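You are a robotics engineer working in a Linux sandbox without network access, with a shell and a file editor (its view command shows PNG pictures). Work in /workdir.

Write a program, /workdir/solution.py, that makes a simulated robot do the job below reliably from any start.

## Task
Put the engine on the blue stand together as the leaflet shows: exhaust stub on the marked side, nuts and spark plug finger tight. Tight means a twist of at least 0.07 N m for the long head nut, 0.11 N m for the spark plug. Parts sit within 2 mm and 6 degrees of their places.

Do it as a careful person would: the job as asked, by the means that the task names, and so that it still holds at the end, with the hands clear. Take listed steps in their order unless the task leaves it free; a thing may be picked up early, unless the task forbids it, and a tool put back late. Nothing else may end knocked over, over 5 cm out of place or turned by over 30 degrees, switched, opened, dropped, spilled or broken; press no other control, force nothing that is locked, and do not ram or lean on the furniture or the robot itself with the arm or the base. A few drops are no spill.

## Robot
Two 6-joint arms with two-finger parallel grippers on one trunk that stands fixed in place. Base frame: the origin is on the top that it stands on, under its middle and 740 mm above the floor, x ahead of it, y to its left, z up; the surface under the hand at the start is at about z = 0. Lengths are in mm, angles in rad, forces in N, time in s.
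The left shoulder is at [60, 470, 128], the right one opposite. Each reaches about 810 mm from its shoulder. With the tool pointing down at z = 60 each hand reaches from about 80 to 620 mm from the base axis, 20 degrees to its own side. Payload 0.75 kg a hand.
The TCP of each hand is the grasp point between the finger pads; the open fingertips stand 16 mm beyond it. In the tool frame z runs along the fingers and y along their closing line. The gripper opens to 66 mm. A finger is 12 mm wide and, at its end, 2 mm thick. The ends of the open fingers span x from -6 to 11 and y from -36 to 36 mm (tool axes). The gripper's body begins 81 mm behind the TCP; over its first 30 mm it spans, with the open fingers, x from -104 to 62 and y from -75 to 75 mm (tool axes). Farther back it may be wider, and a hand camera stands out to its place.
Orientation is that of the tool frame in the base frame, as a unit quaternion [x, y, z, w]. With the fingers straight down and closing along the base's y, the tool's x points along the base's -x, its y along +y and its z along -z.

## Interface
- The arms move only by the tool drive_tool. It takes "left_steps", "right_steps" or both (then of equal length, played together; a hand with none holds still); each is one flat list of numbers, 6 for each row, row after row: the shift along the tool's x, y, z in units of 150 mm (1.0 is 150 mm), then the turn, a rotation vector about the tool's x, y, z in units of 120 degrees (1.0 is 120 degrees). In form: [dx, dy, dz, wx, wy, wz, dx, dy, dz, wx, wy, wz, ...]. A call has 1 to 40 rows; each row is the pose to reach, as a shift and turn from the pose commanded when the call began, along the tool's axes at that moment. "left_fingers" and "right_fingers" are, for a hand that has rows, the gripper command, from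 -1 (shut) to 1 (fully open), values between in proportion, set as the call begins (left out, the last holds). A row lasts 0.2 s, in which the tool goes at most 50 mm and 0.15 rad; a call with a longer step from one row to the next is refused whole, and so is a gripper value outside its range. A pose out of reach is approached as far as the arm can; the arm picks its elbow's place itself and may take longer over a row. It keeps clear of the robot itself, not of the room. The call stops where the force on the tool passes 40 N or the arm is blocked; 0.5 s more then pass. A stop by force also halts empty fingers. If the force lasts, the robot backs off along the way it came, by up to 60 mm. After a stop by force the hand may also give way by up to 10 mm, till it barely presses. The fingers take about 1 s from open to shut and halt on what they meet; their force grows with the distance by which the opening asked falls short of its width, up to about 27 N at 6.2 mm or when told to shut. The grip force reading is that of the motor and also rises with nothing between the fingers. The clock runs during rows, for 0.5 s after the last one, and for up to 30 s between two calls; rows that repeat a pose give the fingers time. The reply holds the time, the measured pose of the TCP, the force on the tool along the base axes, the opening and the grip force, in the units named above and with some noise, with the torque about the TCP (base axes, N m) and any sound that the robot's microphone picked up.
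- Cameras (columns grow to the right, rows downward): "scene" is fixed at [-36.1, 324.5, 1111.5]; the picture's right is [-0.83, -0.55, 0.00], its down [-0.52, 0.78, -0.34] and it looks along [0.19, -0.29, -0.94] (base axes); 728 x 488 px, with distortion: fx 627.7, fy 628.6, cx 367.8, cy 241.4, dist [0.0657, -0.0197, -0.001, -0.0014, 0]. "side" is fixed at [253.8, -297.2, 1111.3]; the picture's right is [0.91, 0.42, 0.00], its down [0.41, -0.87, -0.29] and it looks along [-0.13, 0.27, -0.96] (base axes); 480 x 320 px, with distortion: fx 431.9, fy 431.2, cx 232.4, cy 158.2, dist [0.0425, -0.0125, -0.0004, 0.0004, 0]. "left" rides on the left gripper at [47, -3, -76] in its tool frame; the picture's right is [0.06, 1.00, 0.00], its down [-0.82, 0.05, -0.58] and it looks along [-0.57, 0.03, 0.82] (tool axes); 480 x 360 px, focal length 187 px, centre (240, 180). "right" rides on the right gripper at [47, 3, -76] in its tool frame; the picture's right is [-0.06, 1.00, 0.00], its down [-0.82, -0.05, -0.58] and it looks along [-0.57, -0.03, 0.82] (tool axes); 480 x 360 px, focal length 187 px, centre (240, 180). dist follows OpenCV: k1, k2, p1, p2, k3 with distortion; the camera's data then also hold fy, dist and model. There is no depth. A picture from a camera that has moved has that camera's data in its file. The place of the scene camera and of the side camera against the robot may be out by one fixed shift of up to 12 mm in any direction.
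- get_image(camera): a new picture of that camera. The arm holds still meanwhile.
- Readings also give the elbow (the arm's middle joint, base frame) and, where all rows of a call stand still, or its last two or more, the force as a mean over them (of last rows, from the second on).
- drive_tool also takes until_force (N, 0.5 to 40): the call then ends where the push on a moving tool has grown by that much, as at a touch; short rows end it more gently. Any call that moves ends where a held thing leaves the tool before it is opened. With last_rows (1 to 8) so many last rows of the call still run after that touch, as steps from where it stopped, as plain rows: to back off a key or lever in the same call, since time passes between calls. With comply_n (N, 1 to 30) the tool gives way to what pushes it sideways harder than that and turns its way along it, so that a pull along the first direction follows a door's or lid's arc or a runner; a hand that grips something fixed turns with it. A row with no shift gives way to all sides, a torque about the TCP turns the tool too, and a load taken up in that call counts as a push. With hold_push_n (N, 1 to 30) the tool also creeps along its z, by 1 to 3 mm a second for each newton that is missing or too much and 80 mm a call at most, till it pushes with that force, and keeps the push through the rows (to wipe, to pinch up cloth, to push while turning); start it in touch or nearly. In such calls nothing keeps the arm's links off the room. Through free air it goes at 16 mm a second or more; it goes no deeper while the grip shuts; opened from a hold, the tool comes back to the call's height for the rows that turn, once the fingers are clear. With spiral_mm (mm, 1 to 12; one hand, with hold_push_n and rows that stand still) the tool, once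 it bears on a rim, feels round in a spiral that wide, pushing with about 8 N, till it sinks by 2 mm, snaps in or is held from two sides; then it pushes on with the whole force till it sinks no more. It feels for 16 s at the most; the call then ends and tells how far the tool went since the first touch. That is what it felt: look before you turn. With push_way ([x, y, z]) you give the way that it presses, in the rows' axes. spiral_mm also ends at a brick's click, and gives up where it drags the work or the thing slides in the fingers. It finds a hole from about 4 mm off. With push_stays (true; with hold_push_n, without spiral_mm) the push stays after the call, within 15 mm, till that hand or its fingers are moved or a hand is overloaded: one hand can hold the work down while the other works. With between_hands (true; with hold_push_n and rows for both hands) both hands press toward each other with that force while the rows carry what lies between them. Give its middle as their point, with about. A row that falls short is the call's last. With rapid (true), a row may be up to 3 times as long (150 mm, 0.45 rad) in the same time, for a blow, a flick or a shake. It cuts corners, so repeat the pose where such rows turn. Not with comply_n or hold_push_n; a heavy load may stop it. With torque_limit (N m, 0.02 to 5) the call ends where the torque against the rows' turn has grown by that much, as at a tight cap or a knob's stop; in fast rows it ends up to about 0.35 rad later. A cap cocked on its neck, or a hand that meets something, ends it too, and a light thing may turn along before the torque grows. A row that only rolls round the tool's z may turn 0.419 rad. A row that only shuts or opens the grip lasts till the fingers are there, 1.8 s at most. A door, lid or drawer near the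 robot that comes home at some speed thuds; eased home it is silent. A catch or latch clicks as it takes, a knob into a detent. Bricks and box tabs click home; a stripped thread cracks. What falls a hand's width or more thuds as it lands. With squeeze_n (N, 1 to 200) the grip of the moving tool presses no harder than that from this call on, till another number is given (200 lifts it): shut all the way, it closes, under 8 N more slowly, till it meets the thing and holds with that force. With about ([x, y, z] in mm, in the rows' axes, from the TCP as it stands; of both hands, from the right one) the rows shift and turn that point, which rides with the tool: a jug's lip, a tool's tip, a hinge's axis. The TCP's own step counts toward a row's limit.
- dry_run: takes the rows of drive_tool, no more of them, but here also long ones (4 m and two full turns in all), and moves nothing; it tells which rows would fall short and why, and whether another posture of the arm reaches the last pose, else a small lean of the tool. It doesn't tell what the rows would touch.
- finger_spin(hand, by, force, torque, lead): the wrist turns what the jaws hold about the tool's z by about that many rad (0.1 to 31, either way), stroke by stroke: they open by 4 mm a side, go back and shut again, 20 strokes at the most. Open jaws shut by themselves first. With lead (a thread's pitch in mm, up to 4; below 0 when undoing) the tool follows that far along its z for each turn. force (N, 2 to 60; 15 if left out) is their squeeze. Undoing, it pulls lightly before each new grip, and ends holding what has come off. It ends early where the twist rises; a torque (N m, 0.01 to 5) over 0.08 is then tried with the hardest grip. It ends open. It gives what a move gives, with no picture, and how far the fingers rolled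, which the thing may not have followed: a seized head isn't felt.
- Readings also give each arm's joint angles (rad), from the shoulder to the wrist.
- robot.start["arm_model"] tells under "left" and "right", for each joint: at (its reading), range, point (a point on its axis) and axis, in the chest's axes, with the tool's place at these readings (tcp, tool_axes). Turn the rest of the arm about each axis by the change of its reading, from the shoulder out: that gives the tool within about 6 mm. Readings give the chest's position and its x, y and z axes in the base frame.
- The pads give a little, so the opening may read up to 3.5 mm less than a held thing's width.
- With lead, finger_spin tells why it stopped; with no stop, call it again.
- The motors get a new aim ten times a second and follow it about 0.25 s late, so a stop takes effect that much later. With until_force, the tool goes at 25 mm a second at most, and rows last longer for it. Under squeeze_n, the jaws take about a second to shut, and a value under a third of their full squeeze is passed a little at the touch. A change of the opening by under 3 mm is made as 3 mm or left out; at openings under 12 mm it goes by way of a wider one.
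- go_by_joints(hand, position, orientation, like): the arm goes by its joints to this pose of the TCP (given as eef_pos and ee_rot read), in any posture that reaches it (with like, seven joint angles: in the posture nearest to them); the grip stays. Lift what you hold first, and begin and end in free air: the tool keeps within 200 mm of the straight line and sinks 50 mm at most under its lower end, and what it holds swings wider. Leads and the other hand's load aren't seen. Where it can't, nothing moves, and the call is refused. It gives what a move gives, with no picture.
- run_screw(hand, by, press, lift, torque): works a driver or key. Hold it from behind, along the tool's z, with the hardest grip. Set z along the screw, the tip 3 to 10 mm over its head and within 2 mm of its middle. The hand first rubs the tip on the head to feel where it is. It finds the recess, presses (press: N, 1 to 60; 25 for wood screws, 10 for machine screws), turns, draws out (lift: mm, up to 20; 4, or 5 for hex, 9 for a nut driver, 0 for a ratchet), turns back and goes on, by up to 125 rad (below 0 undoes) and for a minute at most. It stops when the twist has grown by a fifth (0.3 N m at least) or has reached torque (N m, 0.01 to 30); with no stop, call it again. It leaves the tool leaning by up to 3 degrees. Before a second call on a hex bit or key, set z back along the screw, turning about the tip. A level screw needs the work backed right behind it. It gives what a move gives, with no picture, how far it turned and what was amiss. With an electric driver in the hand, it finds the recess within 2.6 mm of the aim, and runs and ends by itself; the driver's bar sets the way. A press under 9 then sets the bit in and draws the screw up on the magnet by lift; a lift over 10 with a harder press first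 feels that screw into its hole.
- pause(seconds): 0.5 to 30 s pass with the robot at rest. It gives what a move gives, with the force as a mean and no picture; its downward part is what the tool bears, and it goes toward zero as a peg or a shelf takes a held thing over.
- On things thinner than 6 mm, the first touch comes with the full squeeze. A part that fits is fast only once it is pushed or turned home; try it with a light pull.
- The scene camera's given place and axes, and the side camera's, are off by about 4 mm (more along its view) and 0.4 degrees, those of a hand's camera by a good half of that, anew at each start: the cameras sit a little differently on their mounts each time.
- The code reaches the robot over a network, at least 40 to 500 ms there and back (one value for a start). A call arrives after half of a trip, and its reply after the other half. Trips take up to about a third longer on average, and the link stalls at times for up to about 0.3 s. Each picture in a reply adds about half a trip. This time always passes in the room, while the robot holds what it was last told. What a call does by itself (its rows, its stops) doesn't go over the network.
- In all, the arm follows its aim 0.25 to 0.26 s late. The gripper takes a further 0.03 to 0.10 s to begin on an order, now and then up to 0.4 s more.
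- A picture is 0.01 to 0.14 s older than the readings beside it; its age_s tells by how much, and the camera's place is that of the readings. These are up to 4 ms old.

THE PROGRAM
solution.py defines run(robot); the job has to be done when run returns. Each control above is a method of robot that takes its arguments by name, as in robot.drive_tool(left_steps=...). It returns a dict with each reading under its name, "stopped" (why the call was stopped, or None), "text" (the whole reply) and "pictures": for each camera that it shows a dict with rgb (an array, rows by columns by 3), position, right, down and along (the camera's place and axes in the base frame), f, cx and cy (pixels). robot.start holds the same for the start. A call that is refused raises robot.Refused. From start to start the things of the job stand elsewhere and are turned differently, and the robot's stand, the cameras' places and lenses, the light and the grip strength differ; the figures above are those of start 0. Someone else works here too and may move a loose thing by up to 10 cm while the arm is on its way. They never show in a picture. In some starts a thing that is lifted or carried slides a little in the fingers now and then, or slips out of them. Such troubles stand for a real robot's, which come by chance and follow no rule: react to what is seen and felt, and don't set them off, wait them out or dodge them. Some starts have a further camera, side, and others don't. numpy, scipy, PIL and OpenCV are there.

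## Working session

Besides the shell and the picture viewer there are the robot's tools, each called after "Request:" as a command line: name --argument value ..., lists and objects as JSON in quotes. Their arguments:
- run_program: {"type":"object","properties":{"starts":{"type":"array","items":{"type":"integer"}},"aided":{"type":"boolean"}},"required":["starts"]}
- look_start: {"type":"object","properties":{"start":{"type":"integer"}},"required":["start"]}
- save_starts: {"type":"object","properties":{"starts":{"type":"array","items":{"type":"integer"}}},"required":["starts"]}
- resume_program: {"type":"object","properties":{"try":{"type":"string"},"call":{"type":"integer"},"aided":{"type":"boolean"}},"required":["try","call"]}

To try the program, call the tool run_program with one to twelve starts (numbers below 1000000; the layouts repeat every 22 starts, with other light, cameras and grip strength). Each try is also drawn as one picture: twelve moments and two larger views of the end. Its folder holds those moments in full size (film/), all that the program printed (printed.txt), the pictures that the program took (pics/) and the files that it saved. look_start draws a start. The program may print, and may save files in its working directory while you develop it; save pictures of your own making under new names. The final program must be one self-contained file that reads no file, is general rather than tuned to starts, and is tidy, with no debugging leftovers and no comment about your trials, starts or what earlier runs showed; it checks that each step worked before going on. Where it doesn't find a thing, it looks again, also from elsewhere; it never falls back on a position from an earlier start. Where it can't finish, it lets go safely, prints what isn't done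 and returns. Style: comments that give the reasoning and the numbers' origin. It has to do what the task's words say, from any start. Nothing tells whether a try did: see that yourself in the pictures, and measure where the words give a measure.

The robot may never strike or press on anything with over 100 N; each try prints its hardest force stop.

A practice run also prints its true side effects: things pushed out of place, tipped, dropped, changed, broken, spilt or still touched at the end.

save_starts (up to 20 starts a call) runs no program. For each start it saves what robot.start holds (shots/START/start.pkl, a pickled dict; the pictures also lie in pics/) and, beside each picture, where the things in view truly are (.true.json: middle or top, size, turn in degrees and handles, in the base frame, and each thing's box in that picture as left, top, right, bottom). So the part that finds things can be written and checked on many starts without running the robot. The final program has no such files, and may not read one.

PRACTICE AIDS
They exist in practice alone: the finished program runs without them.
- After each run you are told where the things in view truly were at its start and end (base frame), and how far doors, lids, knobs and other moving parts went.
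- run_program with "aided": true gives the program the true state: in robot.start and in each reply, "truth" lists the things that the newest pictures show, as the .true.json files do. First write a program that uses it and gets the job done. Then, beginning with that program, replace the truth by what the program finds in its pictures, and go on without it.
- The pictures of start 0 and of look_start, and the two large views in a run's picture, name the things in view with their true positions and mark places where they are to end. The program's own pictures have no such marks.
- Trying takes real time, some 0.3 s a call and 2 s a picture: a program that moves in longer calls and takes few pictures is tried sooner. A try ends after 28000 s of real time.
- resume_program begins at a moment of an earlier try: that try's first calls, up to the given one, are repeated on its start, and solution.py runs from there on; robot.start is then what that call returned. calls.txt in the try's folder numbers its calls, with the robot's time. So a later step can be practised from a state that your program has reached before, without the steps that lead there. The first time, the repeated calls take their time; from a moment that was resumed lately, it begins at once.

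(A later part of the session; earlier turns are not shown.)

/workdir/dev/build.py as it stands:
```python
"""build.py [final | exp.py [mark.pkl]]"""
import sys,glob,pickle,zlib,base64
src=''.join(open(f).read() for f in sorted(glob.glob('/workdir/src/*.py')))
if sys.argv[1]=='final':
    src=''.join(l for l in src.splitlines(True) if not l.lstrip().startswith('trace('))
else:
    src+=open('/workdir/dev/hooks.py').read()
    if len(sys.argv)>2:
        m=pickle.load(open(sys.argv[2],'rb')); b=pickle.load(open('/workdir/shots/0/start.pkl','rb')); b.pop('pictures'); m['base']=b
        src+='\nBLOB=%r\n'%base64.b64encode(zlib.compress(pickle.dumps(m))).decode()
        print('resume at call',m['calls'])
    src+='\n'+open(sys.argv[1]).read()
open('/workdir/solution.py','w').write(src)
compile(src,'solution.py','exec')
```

Request:
run_program --starts '[202,203,205,207,209,212,220,221,222,236,226,231]' --aided true

```text
start 202: the program ran to its end; ended at 811 s after 262 calls; force stops 0; side effects: none; picture: runs/038_start202/film.png
truly, at the start (base frame, mm): base gasket middle [69.0, 314.0, 22.0], turned -96.0 degrees; cylinder middle [201.0, 227.0, 39.0], turned -68.0 degrees; head gasket middle [59.0, 211.0, 22.0], turned -96.0 degrees; cylinder head middle [239.0, 383.0, 11.0], turned -115.0 degrees; head washer middle [44.0, -163.0, 22.0], turned -68.0 degrees; head washer middle [63.0, -210.0, 22.0], turned -68.0 degrees; head washer middle [81.0, -256.0, 22.0], turned -68.0 degrees; head washer middle [100.0, -303.0, 22.0], turned -68.0 degrees; long head nut middle [91.0, -145.0, 22.0], turned -68.0 degrees; long head nut middle [109.0, -192.0, 22.0], turned -68.0 degrees; long head nut middle [128.0, -238.0, 22.0], turned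 -68.0 degrees; long head nut middle [146.0, -285.0, 22.0], turned -68.0 degrees; spark plug middle [48.0, -307.0, 52.0], turned -68.0 degrees; engine leaflet middle [467.0, 301.0, 133.0], turned -103.0 degrees; gasket rest middle [64.0, 262.0, 11.0], turned -96.0 degrees
truly, at the end (base frame, mm): base gasket middle [69.0, 314.0, 22.0], turned -96.0 degrees; cylinder middle [172.0, 302.0, 35.0], turned -91.0 degrees; head gasket middle [59.0, 211.0, 22.0], turned -96.0 degrees; cylinder head middle [239.0, 383.0, 11.0], turned -115.0 degrees; head washer middle [44.0, -163.0, 22.0], turned -68.0 degrees; head washer middle [63.0, -210.0, 22.0], turned -68.0 degrees; head washer middle [81.0, -256.0, 22.0], turned -68.0 degrees; head washer middle [100.0, -303.0, 22.0], turned -68.0 degrees; long head nut middle [91.0, -145.0, 22.0], turned -68.0 degrees; long head nut middle [109.0, -192.0, 22.0], turned -68.0 degrees; long head nut middle [128.0, -238.0, 22.0], turned -68.0 degrees; long head nut middle [146.0, -285.0, 22.0], turned -68.0 degrees; spark plug middle [48.0, -307.0, 52.0], turned -68.0 degrees; engine leaflet middle [494.0, 298.0, 133.0], turned -102.0 degrees; gasket rest middle [64.0, 262.0, 11.0], turned -96.0 degrees
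#25 Could not put on a cylinder: the cylinder is not where it was.
#56 Could not put on a cylinder: the cylinder is not where it was.
#113 Could not put on a cylinder: the left arm was stopped: stopped in row 3 (left hand): the held thing left the tool; the commanded pose is now the measured one.
#187 Could not put on a cylinder: the fingers did not get round the cylinder.
#222 Could not put on a cylinder: the fingers did not get round the cylinder.
#257 Could not put on a cylinder: the fingers did not get round the cylinder.
#262 Not done: put on a cylinder; tighten a nut; tighten a nut; tighten a nut; tighten a nut; tighten a plug.
#262 calls 262 robot s 811.2 real s 1758 cpu 472 rss 331

start 203: the program ran to its end; ended at 594 s after 166 calls; force stops 0; side effects: none; picture: runs/038_start203/film.png
truly, at the start (base frame, mm): dowel sleeve middle [128.0, -98.0, 20.0], turned -97.0 degrees; dowel sleeve middle [121.0, -148.0, 20.0], turned -97.0 degrees; base gasket middle [85.0, 282.0, 22.0], turned -103.0 degrees; cylinder middle [216.0, 233.0, 39.0], turned -61.0 degrees; head gasket middle [62.0, 181.0, 22.0], turned -103.0 degrees; cylinder head middle [258.0, 378.0, 11.0], turned -94.0 degrees; head washer middle [178.0, -105.0, 22.0], turned -97.0 degrees; head washer middle [171.0, -154.0, 22.0], turned -97.0 degrees; head washer middle [165.0, -204.0, 22.0], turned -97.0 degrees; head washer middle [158.0, -253.0, 22.0], turned -97.0 degrees; long head nut middle [227.0, -111.0, 22.0], turned -97.0 degrees; long head nut middle [221.0, -161.0, 22.0], turned -97.0 degrees; long head nut middle [214.0, -210.0, 22.0], turned -97.0 degrees; long head nut middle [208.0, -260.0, 22.0], turned -97.0 degrees; spark plug middle [110.0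, -232.0, 52.0], turned -97.0 degrees; engine parts board middle [173.0, -180.0, 14.0], turned -97.0 degrees
truly, at the end (base frame, mm): dowel sleeve middle [128.0, -98.0, 20.0], turned -97.0 degrees; dowel sleeve middle [121.0, -148.0, 20.0], turned -97.0 degrees; base gasket middle [85.0, 282.0, 22.0], turned -103.0 degrees; cylinder middle [195.0, 20.0, 147.0], turned -90.0 degrees; head gasket middle [62.0, 181.0, 22.0], turned -103.0 degrees; cylinder head middle [258.0, 378.0, 11.0], turned -94.0 degrees; head washer middle [178.0, -105.0, 22.0], turned -97.0 degrees; head washer middle [171.0, -154.0, 22.0], turned -97.0 degrees; head washer middle [165.0, -204.0, 22.0], turned -97.0 degrees; head washer middle [158.0, -253.0, 22.0], turned -97.0 degrees; long head nut middle [227.0, -111.0, 22.0], turned -97.0 degrees; long head nut middle [221.0, -161.0, 22.0], turned -97.0 degrees; long head nut middle [214.0, -210.0, 22.0], turned -97.0 degrees; long head nut middle [208.0, -260.0, 22.0], turned -97.0 degrees; spark plug middle [110.0, -232.0, 52.0], turned -97.0 degrees; engine parts board middle [173.0, -180.0, 14.0], turned -97.0 degrees
#34 Could not put on a cylinder: the cylinder is not where it was.
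#166 The engine is together.
#166 calls 166 robot s 593.5 real s 1644 cpu 424 rss 293

start 205: the program ran to its end; ended at 421 s after 136 calls; force stops 0; side effects: none; picture: runs/038_start205/film.png
truly, at the start (base frame, mm): dowel sleeve middle [71.0, -165.0, 20.0], turned -84.0 degrees; dowel sleeve middle [76.0, -215.0, 20.0], turned -84.0 degrees; base gasket middle [85.0, 249.0, 22.0], turned -89.0 degrees; cylinder middle [229.0, 220.0, 39.0], turned -58.0 degrees; head gasket middle [86.0, 145.0, 22.0], turned -89.0 degrees; cylinder head middle [244.0, 354.0, 11.0], turned -82.0 degrees; head washer middle [120.0, -160.0, 22.0], turned -84.0 degrees; head washer middle [125.0, -210.0, 22.0], turned -84.0 degrees; head washer middle [130.0, -260.0, 22.0], turned -84.0 degrees; head washer middle [135.0, -309.0, 22.0], turned -84.0 degrees; long head nut middle [170.0, -155.0, 22.0], turned -84.0 degrees; long head nut middle [175.0, -205.0, 22.0], turned -84.0 degrees; long head nut middle [180.0, -255.0, 22.0], turned -84.0 degrees; long head nut middle [185.0, -304.0, 22.0], turned -84.0 degrees; spark plug middle [84.0, -299.0, 52.0], turned -84.0 degrees; engine leaflet middle [437.0, 243.0, 133.0], turned -86.0 degrees
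truly, at the end (base frame, mm): dowel sleeve middle [71.0, -165.0, 20.0], turned -84.0 degrees; dowel sleeve middle [76.0, -215.0, 20.0], turned -84.0 degrees; base gasket middle [85.0, 249.0, 22.0], turned -89.0 degrees; cylinder middle [335.0, 443.0, 39.0], turned 0.0 degrees; head gasket middle [86.0, 145.0, 22.0], turned -89.0 degrees; cylinder head middle [242.0, 357.0, 11.0], turned -82.0 degrees; head washer middle [120.0, -160.0, 22.0], turned -84.0 degrees; head washer middle [125.0, -210.0, 22.0], turned -84.0 degrees; head washer middle [130.0, -260.0, 22.0], turned -84.0 degrees; head washer middle [135.0, -309.0, 22.0], turned -84.0 degrees; long head nut middle [170.0, -155.0, 22.0], turned -84.0 degrees; long head nut middle [175.0, -205.0, 22.0], turned -84.0 degrees; long head nut middle [180.0, -255.0, 22.0], turned -84.0 degrees; long head nut middle [185.0, -304.0, 22.0], turned -84.0 degrees; spark plug middle [84.0, -299.0, 52.0], turned -84.0 degrees; engine parts board middle [133.0, -234.0, 14.0], turned -84.0 degrees
#37 Could not put on a cylinder: the cylinder is not where it was.
#135 Could not find the cylinder: the cylinder is not where it was.
#136 Not done: find the cylinder; put on a cylinder; tighten a nut; tighten a nut; tighten a nut; tighten a nut; tighten a plug.
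#136 calls 136 robot s 420.0 real s 1120 cpu 205 rss 285

start 207: the program ran to its end; ended at 1059 s after 295 calls; force stops 0; side effects: none; picture: runs/038_start207/film.png
truly, at the start (base frame, mm): dowel sleeve middle [87.0, -145.0, 20.0], turned -105.0 degrees; dowel sleeve middle [75.0, -193.0, 20.0], turned -105.0 degrees; base gasket middle [91.0, 254.0, 22.0], turned -105.0 degrees; cylinder middle [270.0, 212.0, 39.0], turned -68.0 degrees; head gasket middle [64.0, 154.0, 22.0], turned -105.0 degrees; cylinder head middle [217.0, 349.0, 11.0], turned -67.0 degrees; head washer middle [136.0, -158.0, 22.0], turned -105.0 degrees; head washer middle [123.0, -206.0, 22.0], turned -105.0 degrees; head washer middle [110.0, -254.0, 22.0], turned -105.0 degrees; head washer middle [98.0, -303.0, 22.0], turned -105.0 degrees; long head nut middle [184.0, -170.0, 22.0], turned -105.0 degrees; long head nut middle [171.0, -219.0, 22.0], turned -105.0 degrees; long head nut middle [159.0, -267.0, 22.0], turned -105.0 degrees; long head nut middle [146.0, -315.0, 22.0], turned -105.0 degrees; spark plug middle [53.0, -276.0, 52.0], turned -105.0 degrees; engine leaflet middle [451.0, 291.0, 133.0], turned -89.0 degrees
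truly, at the end (base frame, mm): dowel sleeve middle [87.0, -145.0, 20.0], turned -105.0 degrees; dowel sleeve middle [75.0, -193.0, 20.0], turned -105.0 degrees; base gasket middle [91.0, 254.0, 22.0], turned -105.0 degrees; cylinder middle [195.0, 20.0, 147.0], turned -90.0 degrees; head gasket middle [64.0, 154.0, 22.0], turned -105.0 degrees; cylinder head middle [215.0, 354.0, 11.0], turned -76.0 degrees; head washer middle [136.0, -158.0, 22.0], turned -105.0 degrees; head washer middle [123.0, -206.0, 22.0], turned -105.0 degrees; head washer middle [110.0, -254.0, 22.0], turned -105.0 degrees; head washer middle [98.0, -303.0, 22.0], turned -105.0 degrees; long head nut middle [184.0, -170.0, 22.0], turned -105.0 degrees; long head nut middle [171.0, -219.0, 22.0], turned -105.0 degrees; long head nut middle [159.0, -267.0, 22.0], turned -105.0 degrees; long head nut middle [146.0, -315.0, 22.0], turned -105.0 degrees; spark plug middle [53.0, -276.0, 52.0], turned -105.0 degrees; engine leaflet middle [456.0, 291.0, 133.0], turned -90.0 degrees
#34 Could not put on a cylinder: the cylinder is not where it was.
#61 Could not put on a cylinder: the left arm was stopped: stopped in row 18 (left hand): the held thing left the tool; the commanded pose is now the measured one.
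#187 Could not put on a cylinder: the head is not where it was.
#238 Could not put on a cylinder: the cylinder is not where it was.
#295 The engine is together.
#295 calls 295 robot s 1059.2 real s 2220 cpu 650 rss 344

start 209: the program ran to its end; ended at 287 s after 110 calls; force stops 0; side effects: none; picture: runs/038_start209/film.png
truly, at the start (base frame, mm): dowel sleeve middle [138.0, -102.0, 20.0], turned -107.0 degrees; dowel sleeve middle [123.0, -149.0, 20.0], turned -107.0 degrees; base gasket middle [99.0, 290.0, 22.0], turned -112.0 degrees; cylinder middle [276.0, 260.0, 39.0], turned -88.0 degrees; head gasket middle [61.0, 194.0, 22.0], turned -112.0 degrees; cylinder head middle [221.0, 404.0, 11.0], turned -88.0 degrees; head washer middle [185.0, -117.0, 22.0], turned -107.0 degrees; head washer middle [170.0, -164.0, 22.0], turned -107.0 degrees; head washer middle [155.0, -212.0, 22.0], turned -107.0 degrees; head washer middle [140.0, -260.0, 22.0], turned -107.0 degrees; long head nut middle [233.0, -132.0, 22.0], turned -107.0 degrees; long head nut middle [218.0, -179.0, 22.0], turned -107.0 degrees; long head nut middle [203.0, -227.0, 22.0], turned -107.0 degrees; long head nut middle [188.0, -275.0, 22.0], turned -107.0 degrees; spark plug middle [97.0, -230.0, 52.0], turned -107.0 degrees; engine leaflet middle [478.0, 299.0, 133.0], turned -94.0 degrees
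truly, at the end (base frame, mm): dowel sleeve middle [138.0, -102.0, 20.0], turned -107.0 degrees; dowel sleeve middle [123.0, -149.0, 20.0], turned -107.0 degrees; base gasket middle [99.0, 290.0, 22.0], turned -112.0 degrees; cylinder middle [343.0, 532.0, 35.0], turned -86.0 degrees; head gasket middle [61.0, 194.0, 22.0], turned -112.0 degrees; cylinder head middle [215.0, 408.0, 11.0], turned -89.0 degrees; head washer middle [185.0, -117.0, 22.0], turned -107.0 degrees; head washer middle [170.0, -164.0, 22.0], turned -107.0 degrees; head washer middle [155.0, -212.0, 22.0], turned -107.0 degrees; head washer middle [140.0, -260.0, 22.0], turned -107.0 degrees; long head nut middle [233.0, -132.0, 22.0], turned -107.0 degrees; long head nut middle [218.0, -179.0, 22.0], turned -107.0 degrees; long head nut middle [203.0, -227.0, 22.0], turned -107.0 degrees; long head nut middle [188.0, -275.0, 22.0], turned -107.0 degrees; spark plug middle [97.0, -230.0, 52.0], turned -107.0 degrees; engine leaflet middle [479.0, 299.0, 133.0], turned -94.0 degrees
#45 Could not put on a cylinder: the cylinder is not where it was.
#109 Could not find the cylinder: the cylinder is not where it was.
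#110 Not done: find the cylinder; put on a cylinder; tighten a nut; tighten a nut; tighten a nut; tighten a nut; tighten a plug.
#110 calls 110 robot s 286.2 real s 836 cpu 136 rss 285

start 212: the program ran to its end; ended at 515 s after 158 calls; force stops 0; side effects: none; picture: runs/038_start212/film.png
truly, at the start (base frame, mm): dowel sleeve middle [136.0, -136.0, 20.0], turned -124.0 degrees; dowel sleeve middle [108.0, -178.0, 20.0], turned -124.0 degrees; base gasket middle [67.0, 250.0, 22.0], turned -110.0 degrees; cylinder middle [204.0, 133.0, 39.0], turned -114.0 degrees; head gasket middle [31.0, 152.0, 22.0], turned -110.0 degrees; cylinder head middle [188.0, 256.0, 11.0], turned -89.0 degrees; head washer middle [178.0, -164.0, 22.0], turned -124.0 degrees; head washer middle [150.0, -206.0, 22.0], turned -124.0 degrees; head washer middle [122.0, -247.0, 22.0], turned -124.0 degrees; head washer middle [94.0, -289.0, 22.0], turned -124.0 degrees; long head nut middle [219.0, -192.0, 22.0], turned -124.0 degrees; long head nut middle [191.0, -233.0, 22.0], turned -124.0 degrees; long head nut middle [163.0, -275.0, 22.0], turned -124.0 degrees; long head nut middle [136.0, -316.0, 22.0], turned -124.0 degrees; spark plug middle [61.0, -248.0, 52.0], turned -124.0 degrees; engine parts board middle [140.0, -229.0, 14.0], turned -124.0 degrees
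truly, at the end (base frame, mm): dowel sleeve middle [136.0, -136.0, 20.0], turned -124.0 degrees; dowel sleeve middle [108.0, -178.0, 20.0], turned -124.0 degrees; base gasket middle [62.0, 250.0, 22.0], turned -109.0 degrees; cylinder middle [120.0, 258.0, 57.0], turned 70.0 degrees; head gasket middle [31.0, 152.0, 22.0], turned -109.0 degrees; cylinder head middle [190.0, 257.0, 11.0], turned -90.0 degrees; head washer middle [178.0, -164.0, 22.0], turned -124.0 degrees; head washer middle [150.0, -206.0, 22.0], turned -124.0 degrees; head washer middle [122.0, -247.0, 22.0], turned -124.0 degrees; head washer middle [94.0, -289.0, 22.0], turned -124.0 degrees; long head nut middle [219.0, -192.0, 22.0], turned -124.0 degrees; long head nut middle [191.0, -233.0, 22.0], turned -124.0 degrees; long head nut middle [163.0, -275.0, 22.0], turned -124.0 degrees; long head nut middle [136.0, -316.0, 22.0], turned -124.0 degrees; spark plug middle [61.0, -248.0, 52.0], turned -124.0 degrees; engine parts board middle [140.0, -229.0, 14.0], turned -124.0 degrees
#56 Could not put on a cylinder: the cylinder is not where it was.
#157 Could not find the cylinder: the cylinder is not where it was.
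#158 Not done: find the cylinder; put on a cylinder; tighten a nut; tighten a nut; tighten a nut; tighten a nut; tighten a plug.
#158 calls 158 robot s 513.7 real s 1249 cpu 236 rss 302

start 220: the program ran to its end; ended at 1015 s after 437 calls; force stops 0; side effects: none; picture: runs/038_start220/film.png
truly, at the start (base frame, mm): dowel sleeve middle [44.0, -169.0, 20.0], turned -70.0 degrees; dowel sleeve middle [61.0, -216.0, 20.0], turned -70.0 degrees; base gasket middle [99.0, 252.0, 22.0], turned -100.0 degrees; cylinder middle [280.0, 133.0, 39.0], turned -79.0 degrees; head gasket middle [80.0, 149.0, 22.0], turned -100.0 degrees; cylinder head middle [206.0, 376.0, 11.0], turned -98.0 degrees; head washer middle [91.0, -152.0, 22.0], turned -70.0 degrees; head washer middle [108.0, -199.0, 22.0], turned -70.0 degrees; head washer middle [125.0, -246.0, 22.0], turned -70.0 degrees; long head nut middle [138.0, -135.0, 22.0], turned -70.0 degrees; long head nut middle [155.0, -182.0, 22.0], turned -70.0 degrees; long head nut middle [172.0, -229.0, 22.0], turned -70.0 degrees; long head nut middle [188.0, -277.0, 22.0], turned -70.0 degrees; spark plug middle [89.0, -296.0, 52.0], turned -70.0 degrees; engine parts board middle [121.0, -221.0, 14.0], turned -70.0 degrees; engine leaflet middle [512.0, 214.0, 133.0], turned -86.0 degrees
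truly, at the end (base frame, mm): dowel sleeve middle [43.0, -171.0, 20.0], turned -70.0 degrees; dowel sleeve middle [60.0, -218.0, 20.0], turned -70.0 degrees; base gasket middle [99.0, 252.0, 22.0], turned -100.0 degrees; cylinder middle [280.0, 133.0, 39.0], turned -79.0 degrees; head gasket middle [80.0, 149.0, 22.0], turned -100.0 degrees; cylinder head middle [206.0, 376.0, 11.0], turned -97.0 degrees; head washer middle [91.0, -154.0, 22.0], turned -70.0 degrees; head washer middle [224.0, 44.0, 119.0], turned -112.0 degrees; head washer middle [224.0, 44.0, 120.0], turned 150.0 degrees; head washer middle [141.0, -296.0, 22.0], turned -70.0 degrees; long head nut middle [137.0, -137.0, 22.0], turned -70.0 degrees; long head nut middle [154.0, -185.0, 22.0], turned -80.0 degrees; long head nut middle [224.0, 44.0, 227.0], turned -91.0 degrees; long head nut middle [188.0, -279.0, 22.0], turned -70.0 degrees; spark plug middle [199.0, 27.0, 207.0], turned -99.0 degrees; engine parts board middle [121.0, -223.0, 14.0], turned -70.0 degrees
#33 Could not put on a washer: the washer is not where it was.
#93 Could not put on a washer: the washer is not where it was.
#123 Could not put on a washer: the fingers shut to 10.4 mm, which is not the washer.
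#153 Could not put on a washer: the washer is not where it was.
#228 Could not put on a washer: the fingers did not get round the washer.
#263 Could not put on a washer: the fingers did not get round the washer.
#285 Could not put on a nut: the nut is not where it was.
#344 Could not put on a plug: the plug is not where it was.
#386 Could not put on a plug: the plug is not where it was.
#436 Could not find the plug: the plug is not where it was.
#437 The engine is together.
#437 calls 437 robot s 1014.0 real s 1632 cpu 250 rss 342

start 221: the program ran to its end; ended at 644 s after 272 calls; force stops 0; side effects: none; picture: runs/038_start221/film.png
truly, at the start (base frame, mm): dowel sleeve middle [-5.0, -169.0, 20.0], turned -71.0 degrees; dowel sleeve middle [12.0, -216.0, 20.0], turned -71.0 degrees; base gasket middle [76.0, 259.0, 22.0], turned -107.0 degrees; cylinder middle [208.0, 195.0, 39.0], turned -75.0 degrees; head gasket middle [45.0, 160.0, 22.0], turned -107.0 degrees; cylinder head middle [242.0, 375.0, 11.0], turned -90.0 degrees; head washer middle [42.0, -152.0, 22.0], turned -71.0 degrees; head washer middle [59.0, -199.0, 22.0], turned -71.0 degrees; head washer middle [75.0, -246.0, 22.0], turned -71.0 degrees; head washer middle [92.0, -294.0, 22.0], turned -71.0 degrees; long head nut middle [90.0, -136.0, 22.0], turned -71.0 degrees; long head nut middle [106.0, -183.0, 22.0], turned -71.0 degrees; long head nut middle [123.0, -230.0, 22.0], turned -71.0 degrees; long head nut middle [139.0, -277.0, 22.0], turned -71.0 degrees; spark plug middle [40.0, -296.0, 52.0], turned -71.0 degrees; engine leaflet middle [462.0, 282.0, 133.0], turned -105.0 degrees
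truly, at the end (base frame, mm): dowel sleeve middle [-5.0, -169.0, 20.0], turned -71.0 degrees; dowel sleeve middle [11.0, -216.0, 20.0], turned -71.0 degrees; base gasket middle [76.0, 259.0, 22.0], turned -107.0 degrees; cylinder middle [208.0, 195.0, 39.0], turned -75.0 degrees; head gasket middle [45.0, 160.0, 22.0], turned -107.0 degrees; cylinder head middle [242.0, 375.0, 11.0], turned -90.0 degrees; head washer middle [42.0, -153.0, 22.0], turned -71.0 degrees; head washer middle [59.0, -200.0, 22.0], turned -71.0 degrees; head washer middle [91.0, -294.0, 22.0], turned -71.0 degrees; long head nut middle [90.0, -136.0, 22.0], turned -71.0 degrees; long head nut middle [224.0, 44.0, 227.0], turned -152.0 degrees; long head nut middle [122.0, -231.0, 22.0], turned -71.0 degrees; long head nut middle [139.0, -278.0, 22.0], turned -71.0 degrees; spark plug middle [143.0, -71.0, 10.0], turned -140.0 degrees; engine leaflet middle [462.0, 282.0, 133.0], turned -105.0 degrees; engine parts board middle [72.0, -222.0, 14.0], turned -71.0 degrees
#33 Could not put on a washer: the washer is not where it was.
#72 Could not put on a washer: the washer is not where it was.
#164 Could not find the washer: the washer is not where it was.
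#179 Could not put on a nut: the nut is not where it was.
#240 Could not put on a plug: the plug is not where it was.
#253 Could not put on a plug: no hand reaches both the plug and its place.
#257 Could not put on a plug: no hand reaches both the plug and its place.
#261 Could not put on a plug: no hand reaches both the plug and its place.
#264 Could not put on a plug: no hand reaches both the plug and its place.
#267 Could not put on a plug: no hand reaches both the plug and its place.
#272 The engine is together.
#272 calls 272 robot s 644.1 real s 1294 cpu 213 rss 304

start 222: the program ran to its end; ended at 364 s after 155 calls; force stops 0; side effects: none; picture: runs/038_start222/film.png
truly, at the start (base frame, mm): dowel sleeve middle [108.0, -119.0, 20.0], turned -114.0 degrees; dowel sleeve middle [88.0, -165.0, 20.0], turned -114.0 degrees; base gasket middle [44.0, 230.0, 22.0], turned -85.0 degrees; cylinder middle [194.0, 194.0, 39.0], turned -65.0 degrees; head gasket middle [52.0, 127.0, 22.0], turned -85.0 degrees; cylinder head middle [226.0, 323.0, 11.0], turned -124.0 degrees; head washer middle [154.0, -139.0, 22.0], turned -114.0 degrees; head washer middle [134.0, -185.0, 22.0], turned -114.0 degrees; head washer middle [114.0, -231.0, 22.0], turned -114.0 degrees; head washer middle [94.0, -276.0, 22.0], turned -114.0 degrees; long head nut middle [199.0, -159.0, 22.0], turned -114.0 degrees; long head nut middle [179.0, -205.0, 22.0], turned -114.0 degrees; long head nut middle [159.0, -251.0, 22.0], turned -114.0 degrees; long head nut middle [139.0, -296.0, 22.0], turned -114.0 degrees; spark plug middle [54.0, -243.0, 52.0], turned -114.0 degrees; engine leaflet middle [439.0, 254.0, 133.0], turned -91.0 degrees
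truly, at the end (base frame, mm): dowel sleeve middle [105.0, -120.0, 20.0], turned -113.0 degrees; dowel sleeve middle [85.0, -166.0, 20.0], turned -113.0 degrees; base gasket middle [44.0, 230.0, 22.0], turned -85.0 degrees; cylinder middle [194.0, 194.0, 39.0], turned -65.0 degrees; head gasket middle [52.0, 127.0, 22.0], turned -85.0 degrees; cylinder head middle [226.0, 323.0, 11.0], turned -124.0 degrees; head washer middle [285.0, -39.0, 9.0], turned -109.0 degrees; head washer middle [224.0, 44.0, 119.0], turned -158.0 degrees; head washer middle [112.0, -231.0, 22.0], turned -113.0 degrees; head washer middle [92.0, -277.0, 22.0], turned -113.0 degrees; long head nut middle [197.0, -159.0, 22.0], turned -113.0 degrees; long head nut middle [177.0, -205.0, 22.0], turned -113.0 degrees; long head nut middle [158.0, -251.0, 22.0], turned -113.0 degrees; long head nut middle [138.0, -297.0, 22.0], turned -113.0 degrees; spark plug middle [52.0, -244.0, 52.0], turned -113.0 degrees; engine leaflet middle [439.0, 254.0, 133.0], turned -91.0 degrees
#32 Could not put on a washer: the washer is not where it was.
#61 Could not put on a washer: the fingers shut to 10.4 mm, which is not the washer.
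#73 Could not put on a washer: the fingers shut to 10.4 mm, which is not the washer.
#104 Could not put on a washer: the washer is not where it was.
#137 Could not put on a washer: the fingers shut to 10.4 mm, which is not the washer.
#149 Could not put on a washer: the fingers shut to 10.4 mm, which is not the washer.
#155 Not done: put on a washer; put on a nut; tighten a nut; tighten a nut; tighten a nut; tighten a nut; put on a plug; tighten a plug.
#155 calls 155 robot s 363.6 real s 1002 cpu 157 rss 315

start 236: the program ran to its end; ended at 326 s after 113 calls; force stops 0; side effects: none; picture: runs/038_start236/film.png
truly, at the start (base frame, mm): dowel sleeve middle [169.0, -213.0, 20.0], turned -77.0 degrees; dowel sleeve middle [181.0, -262.0, 20.0], turned -77.0 degrees; base gasket middle [48.0, 248.0, 22.0], turned -85.0 degrees; cylinder middle [188.0, 129.0, 39.0], turned -57.0 degrees; head gasket middle [57.0, 144.0, 22.0], turned -85.0 degrees; cylinder head middle [247.0, 282.0, 11.0], turned -99.0 degrees; head washer middle [218.0, -202.0, 22.0], turned -77.0 degrees; head washer middle [229.0, -250.0, 22.0], turned -77.0 degrees; head washer middle [241.0, -299.0, 22.0], turned -77.0 degrees; head washer middle [252.0, -348.0, 22.0], turned -77.0 degrees; long head nut middle [267.0, -190.0, 22.0], turned -77.0 degrees; long head nut middle [278.0, -239.0, 22.0], turned -77.0 degrees; long head nut middle [289.0, -288.0, 22.0], turned -77.0 degrees; long head nut middle [301.0, -336.0, 22.0], turned -77.0 degrees; spark plug middle [200.0, -345.0, 52.0], turned -77.0 degrees; engine parts board middle [240.0, -274.0, 14.0], turned -77.0 degrees
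truly, at the end (base frame, mm): dowel sleeve middle [169.0, -213.0, 20.0], turned -77.0 degrees; dowel sleeve middle [180.0, -262.0, 20.0], turned -77.0 degrees; base gasket middle [48.0, 248.0, 22.0], turned -85.0 degrees; cylinder middle [188.0, 129.0, 39.0], turned -57.0 degrees; head gasket middle [57.0, 144.0, 22.0], turned -85.0 degrees; cylinder head middle [247.0, 282.0, 11.0], turned -99.0 degrees; head washer middle [280.0, -228.0, 19.0], turned -35.0 degrees; head washer middle [229.0, -250.0, 22.0], turned -77.0 degrees; head washer middle [240.0, -299.0, 22.0], turned -77.0 degrees; head washer middle [252.0, -348.0, 22.0], turned -77.0 degrees; long head nut middle [266.0, -190.0, 22.0], turned -77.0 degrees; long head nut middle [277.0, -239.0, 22.0], turned -77.0 degrees; long head nut middle [289.0, -288.0, 22.0], turned -77.0 degrees; long head nut middle [300.0, -336.0, 22.0], turned -77.0 degrees; spark plug middle [200.0, -345.0, 52.0], turned -77.0 degrees; engine parts board middle [239.0, -274.0, 14.0], turned -77.0 degrees
#33 Could not put on a washer: the washer is not where it was.
#60 Could not put on a washer: the fingers shut to 10.5 mm, which is not the washer.
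#72 Could not put on a washer: the fingers shut to 10.5 mm, which is not the washer.
#84 Could not put on a washer: the fingers shut to 10.5 mm, which is not the washer.
#96 Could not put on a washer: the fingers shut to 10.4 mm, which is not the washer.
#108 Could not put on a washer: the fingers shut to 10.5 mm, which is not the washer.
#113 Not done: put on a washer; put on a nut; tighten a nut; tighten a nut; tighten a nut; tighten a nut; put on a plug; tighten a plug.
#113 calls 113 robot s 326.4 real s 1012 cpu 195 rss 317

start 226: the program ran to its end; ended at 1236 s after 634 calls; force stops 1, the hardest at 40 N; side effects: none; picture: runs/038_start226/film.png
truly, at the start (base frame, mm): dowel sleeve middle [224.0, -121.0, 20.0], turned -119.0 degrees; dowel sleeve middle [200.0, -165.0, 20.0], turned -119.0 degrees; base gasket middle [47.0, 291.0, 22.0], turned -97.0 degrees; cylinder middle [221.0, 212.0, 39.0], turned -60.0 degrees; head gasket middle [35.0, 188.0, 22.0], turned -97.0 degrees; cylinder head middle [250.0, 377.0, 11.0], turned -110.0 degrees; head washer middle [268.0, -145.0, 22.0], turned -119.0 degrees; head washer middle [244.0, -189.0, 22.0], turned -119.0 degrees; head washer middle [220.0, -233.0, 22.0], turned -119.0 degrees; head washer middle [196.0, -277.0, 22.0], turned -119.0 degrees; long head nut middle [312.0, -169.0, 22.0], turned -119.0 degrees; long head nut middle [288.0, -213.0, 22.0], turned -119.0 degrees; long head nut middle [264.0, -257.0, 22.0], turned -119.0 degrees; long head nut middle [240.0, -301.0, 22.0], turned -119.0 degrees; spark plug middle [159.0, -240.0, 52.0], turned -119.0 degrees; engine parts board middle [236.0, -213.0, 14.0], turned -119.0 degrees
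truly, at the end (base frame, mm): dowel sleeve middle [224.0, -121.0, 20.0], turned -119.0 degrees; dowel sleeve middle [200.0, -165.0, 20.0], turned -119.0 degrees; base gasket middle [324.0, 169.0, 1.0], turned 65.0 degrees; cylinder middle [161.0, 217.0, 39.0], turned -59.0 degrees; head gasket middle [35.0, 188.0, 22.0], turned -97.0 degrees; cylinder head middle [250.0, 377.0, 11.0], turned -110.0 degrees; head washer middle [268.0, -145.0, 22.0], turned -119.0 degrees; head washer middle [244.0, -189.0, 22.0], turned -119.0 degrees; head washer middle [220.0, -233.0, 22.0], turned -119.0 degrees; head washer middle [196.0, -277.0, 22.0], turned -119.0 degrees; long head nut middle [312.0, -169.0, 22.0], turned -119.0 degrees; long head nut middle [288.0, -213.0, 22.0], turned -119.0 degrees; long head nut middle [264.0, -257.0, 22.0], turned -119.0 degrees; long head nut middle [240.0, -301.0, 22.0], turned -119.0 degrees; spark plug middle [159.0, -240.0, 52.0], turned -119.0 degrees; engine leaflet middle [481.0, 248.0, 133.0], turned -80.0 degrees
#634 calls 634 robot s 1235.4 real s 1717 cpu 211 rss 224

start 231: the program ran to its end; ended at 161 s after 69 calls; force stops 0; side effects: none; picture: runs/038_start231/film.png
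truly, at the start (base frame, mm): dowel sleeve middle [138.0, -102.0, 20.0], turned -107.0 degrees; dowel sleeve middle [123.0, -149.0, 20.0], turned -107.0 degrees; base gasket middle [100.0, 290.0, 22.0], turned -112.0 degrees; cylinder middle [276.0, 260.0, 39.0], turned -88.0 degrees; head gasket middle [61.0, 194.0, 22.0], turned -112.0 degrees; cylinder head middle [221.0, 404.0, 11.0], turned -88.0 degrees; head washer middle [185.0, -117.0, 22.0], turned -107.0 degrees; head washer middle [170.0, -164.0, 22.0], turned -107.0 degrees; head washer middle [140.0, -260.0, 22.0], turned -107.0 degrees; long head nut middle [233.0, -132.0, 22.0], turned -107.0 degrees; long head nut middle [218.0, -179.0, 22.0], turned -107.0 degrees; long head nut middle [203.0, -227.0, 22.0], turned -107.0 degrees; long head nut middle [188.0, -275.0, 22.0], turned -107.0 degrees; spark plug middle [97.0, -230.0, 52.0], turned -107.0 degrees; engine parts board middle [168.0, -190.0, 14.0], turned -107.0 degrees; engine leaflet middle [478.0, 299.0, 133.0], turned -94.0 degrees
truly, at the end (base frame, mm): dowel sleeve middle [138.0, -102.0, 20.0], turned -107.0 degrees; dowel sleeve middle [123.0, -149.0, 20.0], turned -107.0 degrees; base gasket middle [99.0, 290.0, 22.0], turned -112.0 degrees; cylinder middle [276.0, 260.0, 39.0], turned -88.0 degrees; head gasket middle [234.0, 157.0, 1.0], turned 175.0 degrees; cylinder head middle [221.0, 404.0, 11.0], turned -88.0 degrees; head washer middle [185.0, -117.0, 22.0], turned -107.0 degrees; head washer middle [170.0, -164.0, 22.0], turned -107.0 degrees; head washer middle [140.0, -260.0, 22.0], turned -107.0 degrees; long head nut middle [233.0, -132.0, 22.0], turned -107.0 degrees; long head nut middle [218.0, -179.0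, 22.0], turned -107.0 degrees; long head nut middle [203.0, -227.0, 22.0], turned -107.0 degrees; long head nut middle [188.0, -275.0, 22.0], turned -107.0 degrees; spark plug middle [97.0, -230.0, 52.0], turned -107.0 degrees; gasket rest middle [80.0, 242.0, 11.0], turned -112.0 degrees; engine leaflet middle [478.0, 299.0, 133.0], turned -94.0 degrees
#69 calls 69 robot s 160.8 real s 589 cpu 93 rss 232
```

```bash
cd /workdir; for s in 226 231; do echo "== $s"; grep -E "^== result|Traceback|Error" runs/038_start$s/log.txt | sed 's/  */ /g' | cut -c11-150; done
```

```text
== 226
base gasket press 3 tilt 0 z pinch 0.0 [] 0.0 take the base gasket is not where it was call 42
base gasket press 3 tilt 0 x- pinch 0.0 [] 0.0 take the base gasket is not where it was call 54
base gasket press 3 tilt 0 y+ pinch 0.0 [] 0.0 take the base gasket is not where it was call 66
base gasket press 3 tilt 0 slow pinch 0.0 [] 0.0 take the base gasket is not where it was call 78
base gasket press 3 tilt 0 x+ pinch 6.6 [0.0] 0.0 move call 93
base gasket press 8 tilt 0 plain pinch 0.0 [] 0.0 take the base gasket is not where it was call 105
base gasket press 3 tilt 0 plain pinch 0.0 [] 0.0 take the base gasket is not where it was call 118
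base gasket press 3 tilt 25 level pinch 6.6 [0.0] 0.0 move call 133
base gasket press 3 tilt 25 plain pinch 0.0 [] 0.0 take the base gasket is not where it was call 147
base gasket press 0 tilt 0 plain pinch 6.6 [6.6] 0.0 lift call 160
base gasket press 3 tilt 10 plain pinch 0.0 [] 0.0 take the base gasket is not where it was call 172
base gasket press 3 tilt 25 level pinch 6.6 [0.0] 0.0 move call 186
base gasket press 3 tilt 0 slow pinch 0.0 [] 0.0 take the base gasket is not where it was call 200
base gasket press 3 tilt 0 y+ pinch 6.6 [0.0] 0.0 move call 214
base gasket press 3 tilt 10 plain pinch 6.4 [6.4] 0.0 lift call 228
base gasket press 3 tilt 0 z pinch 6.6 [0.0] 0.0 move call 244
base gasket press 3 tilt 0 x+ pinch 0.0 [] 0.0 take the base gasket is not where it was call 256
base gasket press 3 tilt 0 plain pinch 6.6 [6.6] 0.0 lift call 271
base gasket press 0 tilt 0 plain pinch 6.6 [6.6] 0.0 lift call 285
base gasket press 3 tilt 0 x- pinch 6.6 [0.0] 0.0 move call 299
base gasket press 8 tilt 0 plain pinch 0.0 [] 0.0 take the base gasket is not where it was call 312
base gasket press 3 tilt 25 plain pinch 6.4 [6.4] 0.0 lift call 326
base gasket press 3 tilt 25 plain pinch 0.0 [] 0.0 take the base gasket is not where it was call 340
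base gasket press 3 tilt 25 level pinch 6.4 [0.0] 0.0 move call 354
base gasket press 3 tilt 0 y+ pinch 6.6 [0.0] 0.0 move call 370
base gasket press 3 tilt 0 z pinch 0.0 [] 0.0 take the base gasket is not where it was call 382
base gasket press 8 tilt 0 plain pinch 0.0 [] 0.0 take the base gasket is not where it was call 394
base gasket press 0 tilt 0 plain pinch 0.0 [] 0.0 take the base gasket is not where it was call 405
base gasket press 3 tilt 10 plain pinch 6.6 [6.6] 0.0 lift call 419
base gasket press 3 tilt 0 slow pinch 6.6 [0.0] 0.0 move call 433
base gasket press 3 tilt 0 x- pinch 0.0 [] 0.0 take the base gasket is not where it was call 447
base gasket press 3 tilt 0 plain pinch 6.6 [6.6] 0.0 lift call 461
base gasket press 3 tilt 0 x+ pinch 6.6 [0.0] 0.0 move call 475
base gasket press 3 tilt 0 slow pinch 6.6 [0.0] 0.0 move call 489
base gasket press 8 tilt 0 plain pinch 0.0 [] 0.0 take the base gasket is not where it was call 503
base gasket press 3 tilt 25 level pinch 6.6 [0.0] 0.0 move call 519
base gasket press 3 tilt 0 plain pinch 6.6 [6.6] 0.0 lift call 533
base gasket press 3 tilt 0 z pinch 0.0 [] 0.0 take the base gasket is not where it was call 545
base gasket press 3 tilt 0 y+ pinch 6.6 [0.0] 0.0 move call 559
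base gasket press 3 tilt 0 x+ pinch 6.3 [6.3] 6.3 OK 0.10 z 37.8 lean 13.7 call 578
base gasket press 0 tilt 0 plain pinch 6.6 [6.6] 0.0 lift call 592
base gasket press 3 tilt 0 x- pinch 6.6 [0.0] 0.0 move call 607
base gasket press 3 tilt 10 plain pinch 0.0 [] 0.0 take the base gasket is not where it was call 619
base gasket press 3 tilt 25 plain pinch 0.0 [] 0.0 take the base gasket is not where it was call 631
== 231
head gasket press 3 tilt 0 z pinch 10.1 [0.0] 0.0 move call 44
head gasket press 3 tilt 0 slow pinch 0.0 [] 0.0 take the head gasket is not where it was call 58
no plan 25
no plan 10
no plan 0
no plan 0
no plan 25
no plan 0
no plan 0
no plan 0
no plan 0
no plan 0
no plan 0
no plan 25
no plan 0
no plan 10
no plan 0
no plan 0
no plan 0
no plan 0
no plan 0
no plan 25
no plan 0
no plan 0
no plan 0
no plan 0
no plan 25
no plan 0
no plan 0
no plan 10
no plan 0
no plan 25
no plan 0
no plan 0
no plan 0
no plan 0
no plan 0
no plan 25
no plan 0
no plan 0
no plan 25
no plan 10
no plan 0
no plan 0
```

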